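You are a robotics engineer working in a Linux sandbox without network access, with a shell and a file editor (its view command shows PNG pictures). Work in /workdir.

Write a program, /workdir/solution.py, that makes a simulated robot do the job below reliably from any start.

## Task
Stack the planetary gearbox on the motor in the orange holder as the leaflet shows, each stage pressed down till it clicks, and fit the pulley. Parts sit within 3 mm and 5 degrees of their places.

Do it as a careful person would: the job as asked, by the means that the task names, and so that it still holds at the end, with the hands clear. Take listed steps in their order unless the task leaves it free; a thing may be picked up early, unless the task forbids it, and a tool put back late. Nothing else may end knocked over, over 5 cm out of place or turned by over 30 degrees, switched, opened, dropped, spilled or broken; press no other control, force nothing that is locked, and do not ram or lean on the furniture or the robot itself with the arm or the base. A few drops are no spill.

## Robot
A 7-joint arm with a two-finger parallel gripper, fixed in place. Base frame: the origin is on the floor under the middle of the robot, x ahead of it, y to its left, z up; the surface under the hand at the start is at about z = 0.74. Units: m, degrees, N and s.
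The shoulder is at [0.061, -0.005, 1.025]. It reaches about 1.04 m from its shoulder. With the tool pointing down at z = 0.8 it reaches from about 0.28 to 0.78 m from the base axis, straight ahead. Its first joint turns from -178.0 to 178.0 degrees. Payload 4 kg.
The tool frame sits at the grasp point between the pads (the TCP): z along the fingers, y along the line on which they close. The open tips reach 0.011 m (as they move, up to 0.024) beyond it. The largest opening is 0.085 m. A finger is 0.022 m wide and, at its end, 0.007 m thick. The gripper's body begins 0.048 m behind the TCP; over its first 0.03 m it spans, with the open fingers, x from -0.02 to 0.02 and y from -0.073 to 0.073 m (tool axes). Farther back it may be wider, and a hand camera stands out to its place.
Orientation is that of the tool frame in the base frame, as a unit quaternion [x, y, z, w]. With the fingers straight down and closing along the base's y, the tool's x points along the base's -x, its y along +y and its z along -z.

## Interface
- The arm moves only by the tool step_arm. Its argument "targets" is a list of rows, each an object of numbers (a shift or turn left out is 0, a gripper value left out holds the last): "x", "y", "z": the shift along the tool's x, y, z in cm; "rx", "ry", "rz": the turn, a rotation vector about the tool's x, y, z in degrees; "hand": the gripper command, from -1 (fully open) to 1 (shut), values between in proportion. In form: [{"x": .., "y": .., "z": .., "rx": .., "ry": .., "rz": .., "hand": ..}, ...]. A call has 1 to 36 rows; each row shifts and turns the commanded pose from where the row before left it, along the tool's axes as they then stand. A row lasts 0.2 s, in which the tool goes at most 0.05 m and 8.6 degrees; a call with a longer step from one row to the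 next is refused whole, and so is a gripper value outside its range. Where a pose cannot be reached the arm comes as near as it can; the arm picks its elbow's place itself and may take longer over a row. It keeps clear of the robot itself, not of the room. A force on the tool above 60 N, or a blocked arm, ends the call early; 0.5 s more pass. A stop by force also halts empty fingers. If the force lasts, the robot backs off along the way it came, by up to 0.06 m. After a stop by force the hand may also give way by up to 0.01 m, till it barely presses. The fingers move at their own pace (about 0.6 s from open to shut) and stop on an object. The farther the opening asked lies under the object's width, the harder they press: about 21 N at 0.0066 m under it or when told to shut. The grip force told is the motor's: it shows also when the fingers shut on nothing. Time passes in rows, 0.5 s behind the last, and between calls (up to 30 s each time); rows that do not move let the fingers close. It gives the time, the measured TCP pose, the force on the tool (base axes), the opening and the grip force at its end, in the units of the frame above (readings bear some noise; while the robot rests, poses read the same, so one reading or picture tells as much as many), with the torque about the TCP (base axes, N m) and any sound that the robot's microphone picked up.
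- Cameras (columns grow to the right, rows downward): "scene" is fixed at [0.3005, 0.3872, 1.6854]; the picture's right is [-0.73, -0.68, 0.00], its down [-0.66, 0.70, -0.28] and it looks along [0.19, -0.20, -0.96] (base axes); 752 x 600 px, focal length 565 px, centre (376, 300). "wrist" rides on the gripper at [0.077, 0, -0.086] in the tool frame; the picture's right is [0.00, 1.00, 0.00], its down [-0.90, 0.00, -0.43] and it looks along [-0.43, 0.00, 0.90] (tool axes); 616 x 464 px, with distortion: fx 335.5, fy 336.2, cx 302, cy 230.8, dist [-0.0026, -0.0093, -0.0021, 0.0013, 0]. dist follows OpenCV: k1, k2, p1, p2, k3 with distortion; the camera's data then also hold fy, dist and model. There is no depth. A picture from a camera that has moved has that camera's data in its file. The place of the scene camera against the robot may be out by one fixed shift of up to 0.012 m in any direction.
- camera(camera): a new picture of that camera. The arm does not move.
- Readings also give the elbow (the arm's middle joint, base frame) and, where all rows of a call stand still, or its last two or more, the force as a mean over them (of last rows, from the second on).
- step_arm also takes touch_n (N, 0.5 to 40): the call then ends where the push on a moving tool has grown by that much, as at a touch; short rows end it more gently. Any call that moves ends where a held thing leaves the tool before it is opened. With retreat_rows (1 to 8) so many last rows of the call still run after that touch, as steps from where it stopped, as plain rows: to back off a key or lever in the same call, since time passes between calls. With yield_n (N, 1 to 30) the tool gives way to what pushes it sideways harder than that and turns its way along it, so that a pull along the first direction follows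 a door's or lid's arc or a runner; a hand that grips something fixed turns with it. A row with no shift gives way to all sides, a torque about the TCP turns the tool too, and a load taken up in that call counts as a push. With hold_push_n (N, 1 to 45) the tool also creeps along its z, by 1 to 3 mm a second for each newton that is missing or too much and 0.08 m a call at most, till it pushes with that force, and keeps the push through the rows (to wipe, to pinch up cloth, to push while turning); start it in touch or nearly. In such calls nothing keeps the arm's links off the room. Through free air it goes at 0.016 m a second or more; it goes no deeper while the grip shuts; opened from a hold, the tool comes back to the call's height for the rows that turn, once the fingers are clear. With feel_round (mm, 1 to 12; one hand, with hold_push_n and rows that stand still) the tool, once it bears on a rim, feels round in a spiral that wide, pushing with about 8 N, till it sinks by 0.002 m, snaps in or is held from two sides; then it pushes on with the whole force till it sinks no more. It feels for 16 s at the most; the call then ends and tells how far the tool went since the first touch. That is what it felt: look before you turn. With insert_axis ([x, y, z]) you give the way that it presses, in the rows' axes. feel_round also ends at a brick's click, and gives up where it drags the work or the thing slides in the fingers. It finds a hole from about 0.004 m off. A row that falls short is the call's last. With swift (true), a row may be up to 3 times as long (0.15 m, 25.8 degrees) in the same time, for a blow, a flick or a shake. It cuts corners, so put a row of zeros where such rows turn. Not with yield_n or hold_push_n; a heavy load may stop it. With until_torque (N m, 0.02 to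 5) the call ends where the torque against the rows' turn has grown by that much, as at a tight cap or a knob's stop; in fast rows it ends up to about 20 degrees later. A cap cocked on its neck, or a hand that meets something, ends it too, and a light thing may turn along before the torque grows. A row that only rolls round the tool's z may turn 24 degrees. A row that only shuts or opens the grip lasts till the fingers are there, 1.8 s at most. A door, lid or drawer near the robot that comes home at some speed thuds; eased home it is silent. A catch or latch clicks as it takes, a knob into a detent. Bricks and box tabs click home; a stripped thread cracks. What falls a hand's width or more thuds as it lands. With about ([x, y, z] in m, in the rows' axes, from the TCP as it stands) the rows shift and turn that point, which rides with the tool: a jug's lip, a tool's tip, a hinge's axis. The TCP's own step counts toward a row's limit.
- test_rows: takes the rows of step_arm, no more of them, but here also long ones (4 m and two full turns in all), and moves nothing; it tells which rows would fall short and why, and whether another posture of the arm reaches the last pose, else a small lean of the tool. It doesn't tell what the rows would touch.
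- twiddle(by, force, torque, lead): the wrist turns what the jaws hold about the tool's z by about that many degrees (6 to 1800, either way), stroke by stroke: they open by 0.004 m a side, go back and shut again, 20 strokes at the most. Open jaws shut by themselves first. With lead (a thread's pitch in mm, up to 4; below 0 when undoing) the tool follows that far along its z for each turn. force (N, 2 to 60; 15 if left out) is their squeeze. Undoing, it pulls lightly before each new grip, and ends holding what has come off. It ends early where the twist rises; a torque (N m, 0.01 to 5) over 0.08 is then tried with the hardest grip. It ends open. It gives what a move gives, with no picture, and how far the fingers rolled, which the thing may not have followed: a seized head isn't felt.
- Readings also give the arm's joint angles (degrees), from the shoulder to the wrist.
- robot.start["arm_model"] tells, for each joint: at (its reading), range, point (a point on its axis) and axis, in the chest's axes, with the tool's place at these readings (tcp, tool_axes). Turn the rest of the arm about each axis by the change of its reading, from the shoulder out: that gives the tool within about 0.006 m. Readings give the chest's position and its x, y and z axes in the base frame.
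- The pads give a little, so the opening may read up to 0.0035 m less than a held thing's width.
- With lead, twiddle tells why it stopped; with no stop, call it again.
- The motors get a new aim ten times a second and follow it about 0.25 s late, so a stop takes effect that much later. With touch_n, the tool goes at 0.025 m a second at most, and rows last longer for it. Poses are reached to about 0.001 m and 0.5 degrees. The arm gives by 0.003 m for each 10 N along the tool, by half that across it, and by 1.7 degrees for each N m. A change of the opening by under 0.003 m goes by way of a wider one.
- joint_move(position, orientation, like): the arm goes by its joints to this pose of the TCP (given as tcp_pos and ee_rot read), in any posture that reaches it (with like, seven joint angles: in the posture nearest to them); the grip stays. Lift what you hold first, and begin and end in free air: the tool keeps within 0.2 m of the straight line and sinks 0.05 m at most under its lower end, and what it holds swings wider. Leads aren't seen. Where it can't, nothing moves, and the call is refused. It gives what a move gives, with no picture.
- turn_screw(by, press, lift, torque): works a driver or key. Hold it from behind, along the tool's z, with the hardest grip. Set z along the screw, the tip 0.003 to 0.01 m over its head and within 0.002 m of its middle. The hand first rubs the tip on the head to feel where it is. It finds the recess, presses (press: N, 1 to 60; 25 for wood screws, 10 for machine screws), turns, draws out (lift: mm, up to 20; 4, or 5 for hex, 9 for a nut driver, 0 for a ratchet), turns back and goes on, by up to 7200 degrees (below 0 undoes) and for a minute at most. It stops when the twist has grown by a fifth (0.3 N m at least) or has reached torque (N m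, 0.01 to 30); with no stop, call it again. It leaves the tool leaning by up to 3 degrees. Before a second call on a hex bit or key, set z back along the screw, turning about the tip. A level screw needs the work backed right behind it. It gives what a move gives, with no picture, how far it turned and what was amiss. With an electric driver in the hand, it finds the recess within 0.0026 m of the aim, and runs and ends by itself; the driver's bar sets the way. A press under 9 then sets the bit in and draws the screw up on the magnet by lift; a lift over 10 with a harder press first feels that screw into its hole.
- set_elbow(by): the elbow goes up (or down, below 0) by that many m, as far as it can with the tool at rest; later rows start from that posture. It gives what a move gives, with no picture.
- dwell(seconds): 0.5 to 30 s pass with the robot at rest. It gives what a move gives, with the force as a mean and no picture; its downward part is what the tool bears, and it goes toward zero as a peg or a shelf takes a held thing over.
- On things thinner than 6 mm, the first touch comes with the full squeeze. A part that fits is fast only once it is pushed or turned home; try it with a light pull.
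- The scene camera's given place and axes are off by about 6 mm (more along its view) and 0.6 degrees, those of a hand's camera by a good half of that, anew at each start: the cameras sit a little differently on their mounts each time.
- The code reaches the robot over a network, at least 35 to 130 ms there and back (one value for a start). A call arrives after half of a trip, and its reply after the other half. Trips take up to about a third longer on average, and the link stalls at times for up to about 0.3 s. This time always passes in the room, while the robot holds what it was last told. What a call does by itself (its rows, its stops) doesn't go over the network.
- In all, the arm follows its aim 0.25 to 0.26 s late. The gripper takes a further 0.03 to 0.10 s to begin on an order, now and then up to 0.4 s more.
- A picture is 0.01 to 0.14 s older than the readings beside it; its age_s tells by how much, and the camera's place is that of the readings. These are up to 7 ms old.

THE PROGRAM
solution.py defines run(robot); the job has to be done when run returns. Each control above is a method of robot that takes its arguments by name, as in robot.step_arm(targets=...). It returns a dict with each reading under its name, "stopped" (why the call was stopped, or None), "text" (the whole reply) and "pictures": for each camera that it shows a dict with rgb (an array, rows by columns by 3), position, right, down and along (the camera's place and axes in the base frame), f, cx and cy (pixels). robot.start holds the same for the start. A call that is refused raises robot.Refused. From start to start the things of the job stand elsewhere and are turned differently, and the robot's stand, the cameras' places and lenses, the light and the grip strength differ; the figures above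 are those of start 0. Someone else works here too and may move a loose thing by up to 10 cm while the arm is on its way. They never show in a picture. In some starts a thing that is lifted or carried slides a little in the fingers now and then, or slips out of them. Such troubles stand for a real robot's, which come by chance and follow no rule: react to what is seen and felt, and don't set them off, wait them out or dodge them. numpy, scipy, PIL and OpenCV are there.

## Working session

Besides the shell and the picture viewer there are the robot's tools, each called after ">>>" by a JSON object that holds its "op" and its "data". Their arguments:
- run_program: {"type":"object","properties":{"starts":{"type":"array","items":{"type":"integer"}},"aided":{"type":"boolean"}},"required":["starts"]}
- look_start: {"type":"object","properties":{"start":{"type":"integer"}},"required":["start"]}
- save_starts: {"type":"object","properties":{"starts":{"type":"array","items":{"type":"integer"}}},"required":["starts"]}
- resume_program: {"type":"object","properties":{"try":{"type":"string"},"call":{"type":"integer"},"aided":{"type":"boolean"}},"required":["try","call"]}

Start 0 reads:
t: 0.0
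tcp_pos: [0.5141, -0.1097, 1.0702]
ee_rot: [0.0, 1.0, 0.0, 0.0]
force: [-0.6, -0.1, 0.4]
wrist_torque: [0.01, -0.04, 0.0]
width: 0.0854
finger_force: 0.0
joint angles: [6.2, 22.8, 31.2, 75.9, -11.6, 84.4, -155.9]
elbow: [0.2235, 0.0092, 1.4102]
chest position: [-0.0002, -0.0, 1.0248]
chest axes: [[1.0, 0.0004, 0.0], [-0.0004, 1.0, 0.0], [0.0, 0.0, 1.0]]
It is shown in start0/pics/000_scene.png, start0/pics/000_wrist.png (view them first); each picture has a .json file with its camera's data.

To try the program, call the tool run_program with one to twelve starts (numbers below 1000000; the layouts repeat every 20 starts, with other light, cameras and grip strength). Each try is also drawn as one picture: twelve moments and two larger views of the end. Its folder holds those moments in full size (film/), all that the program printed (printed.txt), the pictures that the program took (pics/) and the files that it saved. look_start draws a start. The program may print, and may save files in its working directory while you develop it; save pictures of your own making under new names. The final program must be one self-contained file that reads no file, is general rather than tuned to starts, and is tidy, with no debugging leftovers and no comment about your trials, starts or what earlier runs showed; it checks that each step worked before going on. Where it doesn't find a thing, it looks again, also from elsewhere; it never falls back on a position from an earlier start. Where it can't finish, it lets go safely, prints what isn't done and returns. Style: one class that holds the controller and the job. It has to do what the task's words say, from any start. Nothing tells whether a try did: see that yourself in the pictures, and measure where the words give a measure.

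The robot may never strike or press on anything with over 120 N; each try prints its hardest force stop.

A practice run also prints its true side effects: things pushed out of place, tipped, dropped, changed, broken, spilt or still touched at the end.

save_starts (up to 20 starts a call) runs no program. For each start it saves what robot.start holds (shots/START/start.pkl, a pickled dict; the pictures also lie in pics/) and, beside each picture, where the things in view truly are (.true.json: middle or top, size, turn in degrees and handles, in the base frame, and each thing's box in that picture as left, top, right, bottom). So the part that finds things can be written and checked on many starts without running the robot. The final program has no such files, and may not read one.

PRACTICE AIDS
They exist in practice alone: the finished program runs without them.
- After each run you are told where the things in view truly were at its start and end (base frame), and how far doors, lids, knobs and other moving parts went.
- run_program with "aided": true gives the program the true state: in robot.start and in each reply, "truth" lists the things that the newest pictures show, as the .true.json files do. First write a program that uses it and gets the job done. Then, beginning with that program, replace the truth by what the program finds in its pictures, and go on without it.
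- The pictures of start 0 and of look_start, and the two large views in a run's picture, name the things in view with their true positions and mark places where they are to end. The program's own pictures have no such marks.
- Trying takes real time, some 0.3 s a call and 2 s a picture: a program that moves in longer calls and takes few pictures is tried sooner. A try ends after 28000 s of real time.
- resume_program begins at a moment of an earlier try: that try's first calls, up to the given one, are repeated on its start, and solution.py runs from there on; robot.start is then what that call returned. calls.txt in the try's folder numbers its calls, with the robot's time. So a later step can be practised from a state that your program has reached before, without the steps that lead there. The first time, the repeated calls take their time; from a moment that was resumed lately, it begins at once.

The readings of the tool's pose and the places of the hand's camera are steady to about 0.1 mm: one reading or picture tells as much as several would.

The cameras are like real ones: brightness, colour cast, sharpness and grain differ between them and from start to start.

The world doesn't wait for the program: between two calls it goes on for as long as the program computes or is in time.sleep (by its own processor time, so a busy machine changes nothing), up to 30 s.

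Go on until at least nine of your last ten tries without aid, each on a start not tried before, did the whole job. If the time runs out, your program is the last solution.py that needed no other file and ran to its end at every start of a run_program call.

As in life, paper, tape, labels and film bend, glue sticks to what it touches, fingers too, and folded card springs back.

```bash
cd /workdir && ls -laR . | head -50 && cat start0/pics/*.json; nproc; free -g; python3 -c "import cv2, scipy, numpy; print(cv2.__version__, scipy.__version__, numpy.__version__)"
```

```text
.:
total 16
drwxr-xr-x  4 agent agent 4096 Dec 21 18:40 .
drwxr-xr-x 22 root  root  4096 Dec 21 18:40 ..
drwxr-xr-x  2 agent agent 4096 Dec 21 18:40 pics
drwxr-xr-x  3 agent agent 4096 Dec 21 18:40 start0

./pics:
total 8
drwxr-xr-x 2 agent agent 4096 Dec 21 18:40 .
drwxr-xr-x 4 agent agent 4096 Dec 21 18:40 ..

./start0:
total 12
drwxr-xr-x 3 agent agent 4096 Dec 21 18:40 .
drwxr-xr-x 4 agent agent 4096 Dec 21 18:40 ..
drwxr-xr-x 2 agent agent 4096 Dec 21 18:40 pics

./start0/pics:
total 968
drwxr-xr-x 2 agent agent   4096 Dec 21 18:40 .
drwxr-xr-x 3 agent agent   4096 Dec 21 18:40 ..
-rw-r--r-- 1 agent agent    199 Jan  1  1970 000_scene.json
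-rw-r--r-- 1 agent agent 635968 Jan  1  1970 000_scene.png
-rw-r--r-- 1 agent agent    274 Jan  1  1970 000_wrist.json
-rw-r--r-- 1 agent agent 333054 Jan  1  1970 000_wrist.png
{"position": [0.3005, 0.3872, 1.6854], "right": [-0.7292, -0.6843, 0.0], "down": [-0.6575, 0.7008, -0.2768], "along": [0.1894, -0.2018, -0.9609], "f": 564.8, "cx": 376.0, "cy": 300.0, "age_s": 0.019}{"position": [0.4362, -0.11, 1.1556], "right": [-0.0021, 1.0, 0.0013], "down": [0.9028, 0.0014, 0.4302], "along": [0.4302, 0.0021, -0.9028], "f": 335.5, "cx": 302.0, "cy": 230.8, "fy": 336.2, "dist": [-0.0026, -0.0093, -0.0021, 0.0013, 0], "model": "radial", "age_s": 0.043}2
               total        used        free      shared  buff/cache   available
Mem:               3           0           3           0           0           3
Swap:              0           0           0
4.12.0 1.16.1 2.3.5
```

View /workdir/start0/pics/000_scene.png

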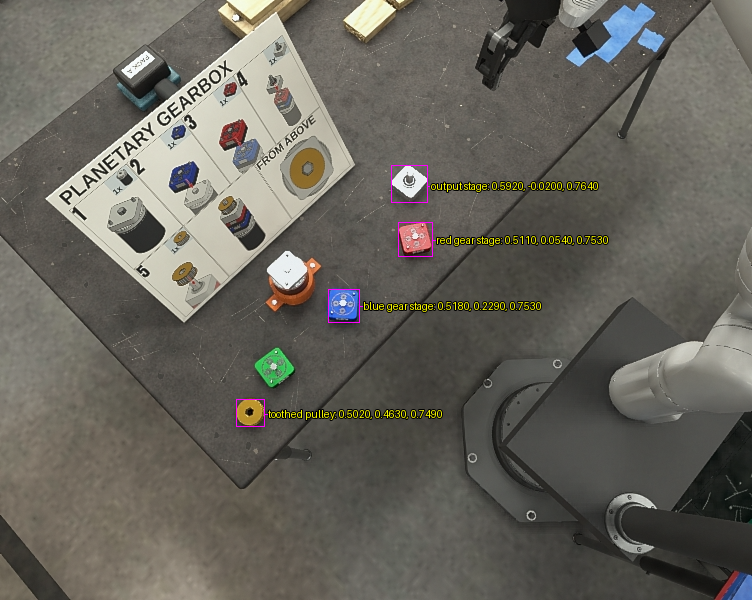

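View /workdir/start0/pics/000_wrist.png

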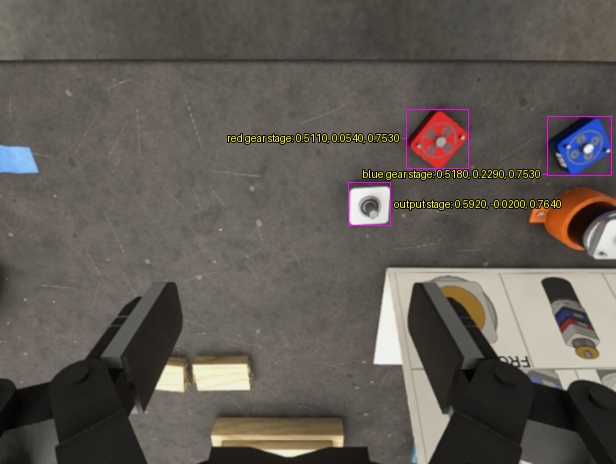

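>>> {"op": "save_starts", "data": {"starts": [0,1,2,3,4,5,6,7,8,9,10,11,12,13,14,15,16,17,18,19]}}

```text
shots/0: start.pkl, pics/000_scene.true.json, pics/000_wrist.true.json
shots/1: start.pkl, pics/000_scene.true.json, pics/000_wrist.true.json
shots/2: start.pkl, pics/000_scene.true.json, pics/000_wrist.true.json
shots/3: start.pkl, pics/000_scene.true.json, pics/000_wrist.true.json
shots/4: start.pkl, pics/000_scene.true.json, pics/000_wrist.true.json
shots/5: start.pkl, pics/000_scene.true.json, pics/000_wrist.true.json
shots/6: start.pkl, pics/000_scene.true.json, pics/000_wrist.true.json
shots/7: start.pkl, pics/000_scene.true.json, pics/000_wrist.true.json
shots/8: start.pkl, pics/000_scene.true.json, pics/000_wrist.true.json
shots/9: start.pkl, pics/000_scene.true.json, pics/000_wrist.true.json
shots/10: start.pkl, pics/000_scene.true.json, pics/000_wrist.true.json
shots/11: start.pkl, pics/000_scene.true.json, pics/000_wrist.true.json
shots/12: start.pkl, pics/000_scene.true.json, pics/000_wrist.true.json
shots/13: start.pkl, pics/000_scene.true.json, pics/000_wrist.true.json
shots/14: start.pkl, pics/000_scene.true.json, pics/000_wrist.true.json
shots/15: start.pkl, pics/000_scene.true.json, pics/000_wrist.true.json
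shots/16: start.pkl, pics/000_scene.true.json, pics/000_wrist.true.json
shots/17: start.pkl, pics/000_scene.true.json, pics/000_wrist.true.json
shots/18: start.pkl, pics/000_scene.true.json, pics/000_wrist.true.json
shots/19: start.pkl, pics/000_scene.true.json, pics/000_wrist.true.json
```

```bash
cd /workdir && ls -R shots | head -30; cat shots/0/pics/*.true.json 2>/dev/null || find . -name '*.true.json' | head
```

```text
shots:
0
1
10
11
12
13
14
15
16
17
18
19
2
3
4
5
6
7
8
9

shots/0:
pics
start.pkl

shots/0/pics:
000_scene.json
000_scene.png
000_scene.true.json
{"time_s": 0.0, "things": [{"name": "toothed pulley", "centre": [0.502, 0.463, 0.749], "size": [0.042, 0.041, 0.018], "yaw": -52.0, "tilt": 0, "foot_top_z": [0.74, 0.758], "box": [236, 399, 264, 426]}, {"name": "blue gear stage", "centre": [0.518, 0.229, 0.753], "size": [0.05, 0.05, 0.027], "yaw": -140.0, "tilt": 0, "foot_top_z": [0.74, 0.767], "box": [328, 289, 359, 322]}, {"name": "red gear stage", "centre": [0.511, 0.054, 0.753], "size": [0.05, 0.05, 0.027], "yaw": -124.0, "tilt": 0, "foot_top_z": [0.74, 0.767], "box": [398, 222, 432, 256]}, {"name": "output stage", "centre": [0.592, -0.02, 0.764], "size": [0.05, 0.05, 0.048], "yaw": -177.0, "tilt": 0, "foot_top_z": [0.74, 0.788], "box": [391, 165, 427, 202]}]}{"time_s": 0.0, "things": [{"name": "toothed pulley", "centre": [0.502, 0.463, 0.749], "size": [0.042, 0.041, 0.018], "yaw": -52.0, "tilt": 0, "foot_top_z": [0.74, 0.758]}, {"name": "blue gear stage", "centre": [0.518, 0.229, 0.753], "size": [0.05, 0.05, 0.027], "yaw": -140.0, "tilt": 0, "foot_top_z": [0.74, 0.767], "box": [547, 116, 611, 175]}, {"name": "red gear stage", "centre": [0.511, 0.054, 0.753], "size": [0.05, 0.05, 0.027], "yaw": -124.0, "tilt": 0, "foot_top_z": [0.74, 0.767], "box": [406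, 109, 468, 168]}, {"name": "output stage", "centre": [0.592, -0.02, 0.764], "size": [0.05, 0.05, 0.048], "yaw": -177.0, "tilt": 0, "foot_top_z": [0.74, 0.788], "box": [348, 182, 390, 225]}]}
```

```bash
cd /workdir && mkdir -p w && cat > w/a.py <<'E'
import pickle, json, numpy as np, cv2
for s in range(20):
    d=pickle.load(open(f'shots/{s}/start.pkl','rb'))
    if s==0:
        for k,v in d.items():
            if k!='pictures': print(k,v)
        for k,v in d['pictures'].items(): print(k,{a:(b if a!='rgb' else b.shape) for a,b in v.items()})
    t=json.load(open(f'shots/{s}/pics/000_scene.true.json'))
    print(s,d['tcp_pos'],d['pictures']['scene']['position'],d['pictures']['scene']['rgb'].shape,d['pictures']['wrist']['rgb'].shape)
    for x in t['things']: print('   ',x['name'],x['centre'],x['size'],x['yaw'],x['foot_top_z'])
for g in range(5):
    ims=[cv2.resize(pickle.load(open(f'shots/{s}/start.pkl','rb'))['pictures']['scene']['rgb'],(752,600))[:,:,::-1] for s in range(4*g,4*g+4)]
    cv2.imwrite(f'w/m{g}.png',np.vstack([np.hstack(ims[:2]),np.hstack(ims[2:])]))
E
python3 w/a.py
```

```text
stopped None
text t: 0.0
tcp_pos: [0.5141, -0.1097, 1.0702]
ee_rot: [0.0, 1.0, 0.0, 0.0]
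force: [-0.6, -0.1, 0.4]
wrist_torque: [0.01, -0.04, 0.0]
width: 0.0854
finger_force: 0.0
joint angles: [6.2, 22.8, 31.2, 75.9, -11.6, 84.4, -155.9]
elbow: [0.2235, 0.0092, 1.4102]
chest position: [-0.0002, -0.0, 1.0248]
chest axes: [[1.0, 0.0004, 0.0], [-0.0004, 1.0, 0.0], [0.0, 0.0, 1.0]]
t 0.0
tcp_pos [0.5141, -0.1097, 1.0702]
ee_rot [0.0, 1.0, 0.0, 0.0]
force [-0.6, -0.1, 0.4]
wrist_torque [0.01, -0.04, 0.0]
width 0.0854
finger_force 0.0
joint angles [6.2, 22.8, 31.2, 75.9, -11.6, 84.4, -155.9]
elbow [0.2235, 0.0092, 1.4102]
chest position [-0.0002, -0.0, 1.0248]
chest axes [[1.0, 0.0004, 0.0], [-0.0004, 1.0, 0.0], [0.0, 0.0, 1.0]]
arm_model {'at': [6.22, 22.8, 31.17, 75.92, -11.64, 84.42, -155.9], 'range': [[-175.0, 175.0], [-126.0, 126.0], [-175.0, 175.0], [2.0, 145.0], [-175.0, 175.0], [-117.0, 117.0], [-175.0, 175.0]], 'point': [[0.06, 0.0, -0.1284], [0.0606, -0.0053, 0.0], [0.1423, -0.0028, 0.1939], [0.2258, 0.0117, 0.3866], [0.4176, -0.0671, 0.3651], [0.5139, -0.11, 0.3548], [0.514, -0.1098, 0.1873]], 'axis': [[0.0, 0.0, 1.0], [-0.1084, 0.9941, 0.0], [-0.3852, -0.042, -0.9219], [0.3817, 0.9023, -0.2006], [-0.9087, 0.406, 0.0972], [0.4079, 0.913, 0.0002], [-0.0001, -0.0002, 1.0]], 'slides': [False, False, False, False, False, False, False], 'tcp': [0.514, -0.1097, 0.0453], 'tool_axes': [[-1.0, -0.0003, -0.0001], [-0.0003, 1.0, 0.0002], [0.0001, 0.0002, -1.0]]}
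scene {'position': array([0.3005, 0.3872, 1.6854]), 'right': array([-0.7292, -0.6843,  0.    ]), 'down': array([-0.6575,  0.7008, -0.2768]), 'along': array([ 0.1894, -0.2018, -0.9609]), 'f': 564.8, 'cx': 376.0, 'cy': 300.0, 'age_s': 0.019, 'rgb': (600, 752, 3)}
wrist {'position': array([ 0.4362, -0.11  ,  1.1556]), 'right': array([-0.0021,  1.    ,  0.0013]), 'down': array([0.9028, 0.0014, 0.4302]), 'along': array([ 0.4302,  0.0021, -0.9028]), 'f': 335.5, 'cx': 302.0, 'cy': 230.8, 'fy': 336.2, 'dist': array([-0.0026, -0.0093, -0.0021,  0.0013,  0.    ]), 'model': 'radial', 'age_s': 0.043, 'rgb': (464, 616, 3)}
0 [0.5141, -0.1097, 1.0702] [0.3005 0.3872 1.6854] (600, 752, 3) (464, 616, 3)
    toothed pulley [0.502, 0.463, 0.749] [0.042, 0.041, 0.018] -52.0 [0.74, 0.758]
    blue gear stage [0.518, 0.229, 0.753] [0.05, 0.05, 0.027] -140.0 [0.74, 0.767]
    red gear stage [0.511, 0.054, 0.753] [0.05, 0.05, 0.027] -124.0 [0.74, 0.767]
    output stage [0.592, -0.02, 0.764] [0.05, 0.05, 0.048] -177.0 [0.74, 0.788]
1 [0.1737, -0.3339, 1.0992] [0.3076 0.1198 1.6786] (600, 752, 3) (464, 616, 3)
    toothed pulley [0.562, -0.127, 0.749] [0.042, 0.041, 0.018] 158.0 [0.74, 0.758]
    blue gear stage [0.568, 0.013, 0.753] [0.05, 0.05, 0.027] 24.0 [0.74, 0.767]
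    red gear stage [0.281, -0.257, 0.753] [0.05, 0.05, 0.027] -67.0 [0.74, 0.767]
    output stage [0.189, -0.371, 0.764] [0.05, 0.05, 0.048] -122.0 [0.74, 0.788]
    arm motor [0.438, -0.212, 0.785] [0.06, 0.06, 0.083] -135.0 [0.744, 0.827]
2 [-0.0874, -0.4515, 1.0153] [ 0.5491 -0.1012  1.5423] (600, 752, 3) (464, 616, 3)
    toothed pulley [0.437, -0.513, 0.749] [0.042, 0.041, 0.018] -24.0 [0.74, 0.758]
    blue gear stage [0.362, -0.533, 0.753] [0.05, 0.05, 0.027] -3.0 [0.74, 0.767]
    red gear stage [0.18, -0.538, 0.753] [0.05, 0.05, 0.027] 43.0 [0.74, 0.767]
    output stage [0.083, -0.501, 0.764] [0.05, 0.05, 0.048] -151.0 [0.74, 0.788]
    arm motor [0.26, -0.51, 0.785] [0.06, 0.06, 0.083] -180.0 [0.744, 0.827]
    planetary gearbox leaflet [0.24, -0.685, 0.873] [0.42, 0.193, 0.265] -180.0 [0.74, 1.005]
3 [0.1686, -0.3363, 1.1142] [0.4539 0.2643 1.5409] (600, 752, 3) (464, 616, 3)
    toothed pulley [0.635, -0.188, 0.749] [0.042, 0.041, 0.018] -158.0 [0.74, 0.758]
    blue gear stage [0.369, -0.271, 0.753] [0.05, 0.05, 0.027] 62.0 [0.74, 0.767]
    red gear stage [0.411, -0.407, 0.753] [0.05, 0.05, 0.027] 29.0 [0.74, 0.767]
    output stage [0.296, -0.42, 0.764] [0.05, 0.05, 0.048] 59.0 [0.74, 0.788]
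4 [-0.072, -0.3695, 1.1147] [ 0.2724 -0.1274  1.6524] (600, 752, 3) (464, 616, 3)
    toothed pulley [0.351, -0.447, 0.749] [0.042, 0.041, 0.018] 115.0 [0.74, 0.758]
    blue gear stage [0.425, -0.563, 0.753] [0.05, 0.05, 0.027] 64.0 [0.74, 0.767]
    red gear stage [0.195, -0.498, 0.753] [0.05, 0.05, 0.027] -14.0 [0.74, 0.767]
    output stage [0.058, -0.56, 0.764] [0.05, 0.05, 0.048] -41.0 [0.74, 0.788]
5 [0.5047, -0.0189, 1.0764] [-0.2647 -0.2137  1.4224] (600, 752, 3) (464, 616, 3)
    toothed pulley [0.51, -0.151, 0.749] [0.042, 0.041, 0.018] 80.0 [0.74, 0.758]
    blue gear stage [0.318, -0.362, 0.753] [0.05, 0.05, 0.027] -19.0 [0.74, 0.767]
    red gear stage [0.173, -0.337, 0.753] [0.05, 0.05, 0.027] 74.0 [0.74, 0.767]
    output stage [0.284, -0.273, 0.764] [0.05, 0.05, 0.048] 88.0 [0.74, 0.788]
    green gear stage [0.431, -0.099, 0.753] [0.05, 0.05, 0.027] -143.0 [0.74, 0.767]
    arm motor [0.403, -0.248, 0.785] [0.06, 0.06, 0.083] -135.0 [0.744, 0.827]
6 [0.1837, -0.3286, 1.1151] [ 0.3993 -0.2376  1.6746] (600, 752, 3) (464, 616, 3)
    toothed pulley [0.119, -0.554, 0.749] [0.042, 0.041, 0.018] -158.0 [0.74, 0.758]
    blue gear stage [0.415, -0.545, 0.753] [0.05, 0.05, 0.027] -12.0 [0.74, 0.767]
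    red gear stage [0.168, -0.463, 0.753] [0.05, 0.05, 0.027] -74.0 [0.74, 0.767]
    output stage [0.041, -0.509, 0.764] [0.05, 0.05, 0.048] -24.0 [0.74, 0.788]
    arm motor [0.21, -0.56, 0.785] [0.06, 0.06, 0.083] -180.0 [0.744, 0.827]
    green gear stage [0.335, -0.475, 0.753] [0.05, 0.05, 0.027] 172.0 [0.74, 0.767]
7 [0.4544, 0.1053, 1.0903] [0.2269 0.249  1.6676] (600, 752, 3) (464, 616, 3)
    toothed pulley [0.354, 0.4, 0.749] [0.042, 0.041, 0.018] -164.0 [0.74, 0.758]
    blue gear stage [0.507, 0.419, 0.753] [0.05, 0.05, 0.027] 140.0 [0.74, 0.767]
    red gear stage [0.578, 0.168, 0.753] [0.05, 0.05, 0.027] -12.0 [0.74, 0.767]
    output stage [0.69, 0.213, 0.764] [0.05, 0.05, 0.048] 179.0 [0.74, 0.788]
    arm motor [0.601, 0.332, 0.785] [0.06, 0.06, 0.083] -45.0 [0.744, 0.827]
    green gear stage [0.453, 0.361, 0.753] [0.05, 0.05, 0.027] -53.0 [0.74, 0.767]
8 [0.2635, 0.3707, 1.0152] [ 0.2433 -0.1382  2.0197] (600, 752, 3) (464, 616, 3)
    toothed pulley [0.538, 0.212, 0.749] [0.042, 0.041, 0.018] -166.0 [0.74, 0.758]
    blue gear stage [0.334, 0.428, 0.753] [0.05, 0.05, 0.027] -117.0 [0.74, 0.767]
    red gear stage [0.579, 0.134, 0.753] [0.05, 0.05, 0.027] 54.0 [0.74, 0.767]
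    output stage [0.734, 0.167, 0.764] [0.05, 0.05, 0.048] -119.0 [0.74, 0.788]
    green gear stage [0.382, 0.361, 0.753] [0.05, 0.05, 0.027] -53.0 [0.74, 0.767]
    arm motor [0.53, 0.332, 0.785] [0.06, 0.06, 0.083] -45.0 [0.744, 0.827]
    planetary gearbox leaflet [0.59, 0.491, 0.873] [0.42, 0.193, 0.265] -46.0 [0.74, 1.005]
9 [0.4413, -0.0238, 1.0737] [-0.1759 -0.4386  1.4202] (600, 752, 3) (464, 616, 3)
    toothed pulley [0.38, -0.153, 0.749] [0.042, 0.041, 0.018] -84.0 [0.74, 0.758]
    blue gear stage [0.477, -0.033, 0.753] [0.05, 0.05, 0.027] -81.0 [0.74, 0.767]
    red gear stage [0.241, -0.313, 0.753] [0.05, 0.05, 0.027] -116.0 [0.74, 0.767]
    output stage [0.32, -0.354, 0.764] [0.05, 0.05, 0.048] -118.0 [0.74, 0.788]
    green gear stage [0.431, -0.099, 0.753] [0.05, 0.05, 0.027] -143.0 [0.74, 0.767]
    arm motor [0.403, -0.248, 0.785] [0.06, 0.06, 0.083] -135.0 [0.744, 0.827]
    planetary gearbox leaflet [0.52, -0.38, 0.873] [0.42, 0.193, 0.265] -134.0 [0.74, 1.005]
10 [0.2608, -0.3788, 1.0853] [ 0.8805 -0.163   1.3112] (600, 752, 3) (464, 616, 3)
    toothed pulley [0.488, -0.479, 0.749] [0.042, 0.041, 0.018] -107.0 [0.74, 0.758]
    blue gear stage [0.17, -0.428, 0.753] [0.05, 0.05, 0.027] -109.0 [0.74, 0.767]
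    red gear stage [0.379, -0.508, 0.753] [0.05, 0.05, 0.027] -97.0 [0.74, 0.767]
    output stage [0.008, -0.411, 0.764] [0.05, 0.05, 0.048] 149.0 [0.74, 0.788]
    arm motor [0.26, -0.51, 0.785] [0.06, 0.06, 0.083] -180.0 [0.744, 0.827]
    green gear stage [0.385, -0.425, 0.753] [0.05, 0.05, 0.027] 172.0 [0.74, 0.767]
    planetary gearbox leaflet [0.286, -0.694, 0.873] [0.42, 0.193, 0.265] -177.0 [0.74, 1.005]
11 [0.457, 0.0512, 1.1143] [-0.2191 -0.3594  1.4393] (600, 752, 3) (464, 616, 3)
    toothed pulley [0.578, -0.057, 0.749] [0.042, 0.041, 0.018] 176.0 [0.74, 0.758]
    blue gear stage [0.426, -0.19, 0.753] [0.05, 0.05, 0.027] 6.0 [0.74, 0.767]
    red gear stage [0.398, -0.381, 0.753] [0.05, 0.05, 0.027] -16.0 [0.74, 0.767]
    output stage [0.302, -0.476, 0.764] [0.05, 0.05, 0.048] -12.0 [0.74, 0.788]
    green gear stage [0.537, -0.134, 0.753] [0.05, 0.05, 0.027] -143.0 [0.74, 0.767]
12 [0.3452, -0.3035, 1.0874] [0.3113 0.1171 1.6833] (600, 752, 3) (464, 616, 3)
    toothed pulley [0.497, -0.171, 0.749] [0.042, 0.041, 0.018] 127.0 [0.74, 0.758]
    blue gear stage [0.486, -0.041, 0.753] [0.05, 0.05, 0.027] 107.0 [0.74, 0.767]
    red gear stage [0.335, -0.19, 0.753] [0.05, 0.05, 0.027] 19.0 [0.74, 0.767]
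    output stage [0.285, -0.346, 0.764] [0.05, 0.05, 0.048] 124.0 [0.74, 0.788]
    arm motor [0.403, -0.248, 0.785] [0.06, 0.06, 0.083] -135.0 [0.744, 0.827]
    planetary gearbox leaflet [0.47, -0.46, 0.873] [0.42, 0.193, 0.265] -136.0 [0.74, 1.005]
    green gear stage [0.431, -0.099, 0.753] [0.05, 0.05, 0.027] -143.0 [0.74, 0.767]
13 [0.205, -0.4025, 1.0351] [0.3775 0.1021 1.6549] (600, 752, 3) (464, 616, 3)
    toothed pulley [0.658, -0.094, 0.749] [0.042, 0.041, 0.018] -68.0 [0.74, 0.758]
    blue gear stage [0.422, -0.413, 0.753] [0.05, 0.05, 0.027] 22.0 [0.74, 0.767]
    red gear stage [0.307, -0.433, 0.753] [0.05, 0.05, 0.027] -180.0 [0.74, 0.767]
    output stage [0.405, -0.244, 0.764] [0.05, 0.05, 0.048] -135.0 [0.74, 0.788]
    arm motor [0.509, -0.283, 0.785] [0.06, 0.06, 0.083] -135.0 [0.744, 0.827]
14 [0.4336, 0.153, 1.0603] [0.1731 0.6188 1.5719] (600, 752, 3) (464, 616, 3)
    toothed pulley [0.498, 0.297, 0.749] [0.042, 0.041, 0.018] -52.0 [0.74, 0.758]
    blue gear stage [0.562, 0.517, 0.753] [0.05, 0.05, 0.027] -119.0 [0.74, 0.767]
    red gear stage [0.523, 0.196, 0.753] [0.05, 0.05, 0.027] 67.0 [0.74, 0.767]
    output stage [0.601, 0.042, 0.764] [0.05, 0.05, 0.048] 78.0 [0.74, 0.788]
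    arm motor [0.61, 0.26, 0.785] [0.06, 0.06, 0.083] -90.0 [0.744, 0.827]
    green gear stage [0.525, 0.385, 0.753] [0.05, 0.05, 0.027] -98.0 [0.74, 0.767]
15 [0.4747, 0.0643, 1.0216] [ 0.106  -0.2233  1.6301] (600, 752, 3) (464, 616, 3)
    toothed pulley [0.55, -0.114, 0.749] [0.042, 0.041, 0.018] -98.0 [0.74, 0.758]
    blue gear stage [0.419, -0.253, 0.753] [0.05, 0.05, 0.027] -59.0 [0.74, 0.767]
    red gear stage [0.263, -0.376, 0.753] [0.05, 0.05, 0.027] 153.0 [0.74, 0.767]
    output stage [0.364, -0.309, 0.764] [0.05, 0.05, 0.048] -145.0 [0.74, 0.788]
    green gear stage [0.502, -0.17, 0.753] [0.05, 0.05, 0.027] -143.0 [0.74, 0.767]
16 [0.1945, 0.4166, 1.0706] [ 1.3054 -0.1378  1.4911] (600, 752, 3) (464, 616, 3)
    toothed pulley [0.29, 0.592, 0.749] [0.042, 0.041, 0.018] 81.0 [0.74, 0.758]
    blue gear stage [0.307, 0.455, 0.753] [0.05, 0.05, 0.027] -147.0 [0.74, 0.767]
    red gear stage [0.504, 0.366, 0.753] [0.05, 0.05, 0.027] -152.0 [0.74, 0.767]
    output stage [0.636, 0.379, 0.764] [0.05, 0.05, 0.048] -157.0 [0.74, 0.788]
    green gear stage [0.365, 0.375, 0.753] [0.05, 0.05, 0.027] -8.0 [0.74, 0.767]
    arm motor [0.49, 0.46, 0.785] [0.06, 0.06, 0.083] 0.0 [0.744, 0.827]
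17 [0.4665, 0.2787, 1.0224] [ 0.4376 -0.1008  1.638 ] (600, 752, 3) (464, 616, 3)
    toothed pulley [0.439, 0.424, 0.749] [0.042, 0.041, 0.018] -152.0 [0.74, 0.758]
    blue gear stage [0.513, 0.343, 0.753] [0.05, 0.05, 0.027] -120.0 [0.74, 0.767]
    red gear stage [0.654, 0.119, 0.753] [0.05, 0.05, 0.027] -2.0 [0.74, 0.767]
    output stage [0.524, 0.192, 0.764] [0.05, 0.05, 0.048] 8.0 [0.74, 0.788]
    green gear stage [0.453, 0.29, 0.753] [0.05, 0.05, 0.027] -53.0 [0.74, 0.767]
    arm motor [0.601, 0.262, 0.785] [0.06, 0.06, 0.083] -45.0 [0.744, 0.827]
    planetary gearbox leaflet [0.741, 0.374, 0.873] [0.42, 0.193, 0.265] -48.0 [0.74, 1.005]
18 [0.0397, -0.3743, 1.0743] [ 0.3402 -0.158   1.6865] (600, 752, 3) (464, 616, 3)
    toothed pulley [0.551, -0.353, 0.749] [0.042, 0.041, 0.018] -80.0 [0.74, 0.758]
    blue gear stage [0.322, -0.342, 0.753] [0.05, 0.05, 0.027] -42.0 [0.74, 0.767]
    red gear stage [0.211, -0.483, 0.753] [0.05, 0.05, 0.027] -168.0 [0.74, 0.767]
    output stage [0.195, -0.394, 0.764] [0.05, 0.05, 0.048] 48.0 [0.74, 0.788]
    arm motor [0.31, -0.46, 0.785] [0.06, 0.06, 0.083] -180.0 [0.744, 0.827]
19 [0.4329, -0.1557, 1.0636] [ 0.3192 -0.1816  1.7143] (600, 752, 3) (464, 616, 3)
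    toothed pulley [0.239, -0.432, 0.749] [0.042, 0.041, 0.018] 102.0 [0.74, 0.758]
    blue gear stage [0.489, -0.431, 0.753] [0.05, 0.05, 0.027] 150.0 [0.74, 0.767]
    red gear stage [0.117, -0.515, 0.753] [0.05, 0.05, 0.027] -138.0 [0.74, 0.767]
    output stage [0.149, -0.389, 0.764] [0.05, 0.05, 0.048] -45.0 [0.74, 0.788]
    green gear stage [0.385, -0.425, 0.753] [0.05, 0.05, 0.027] 172.0 [0.74, 0.767]
```

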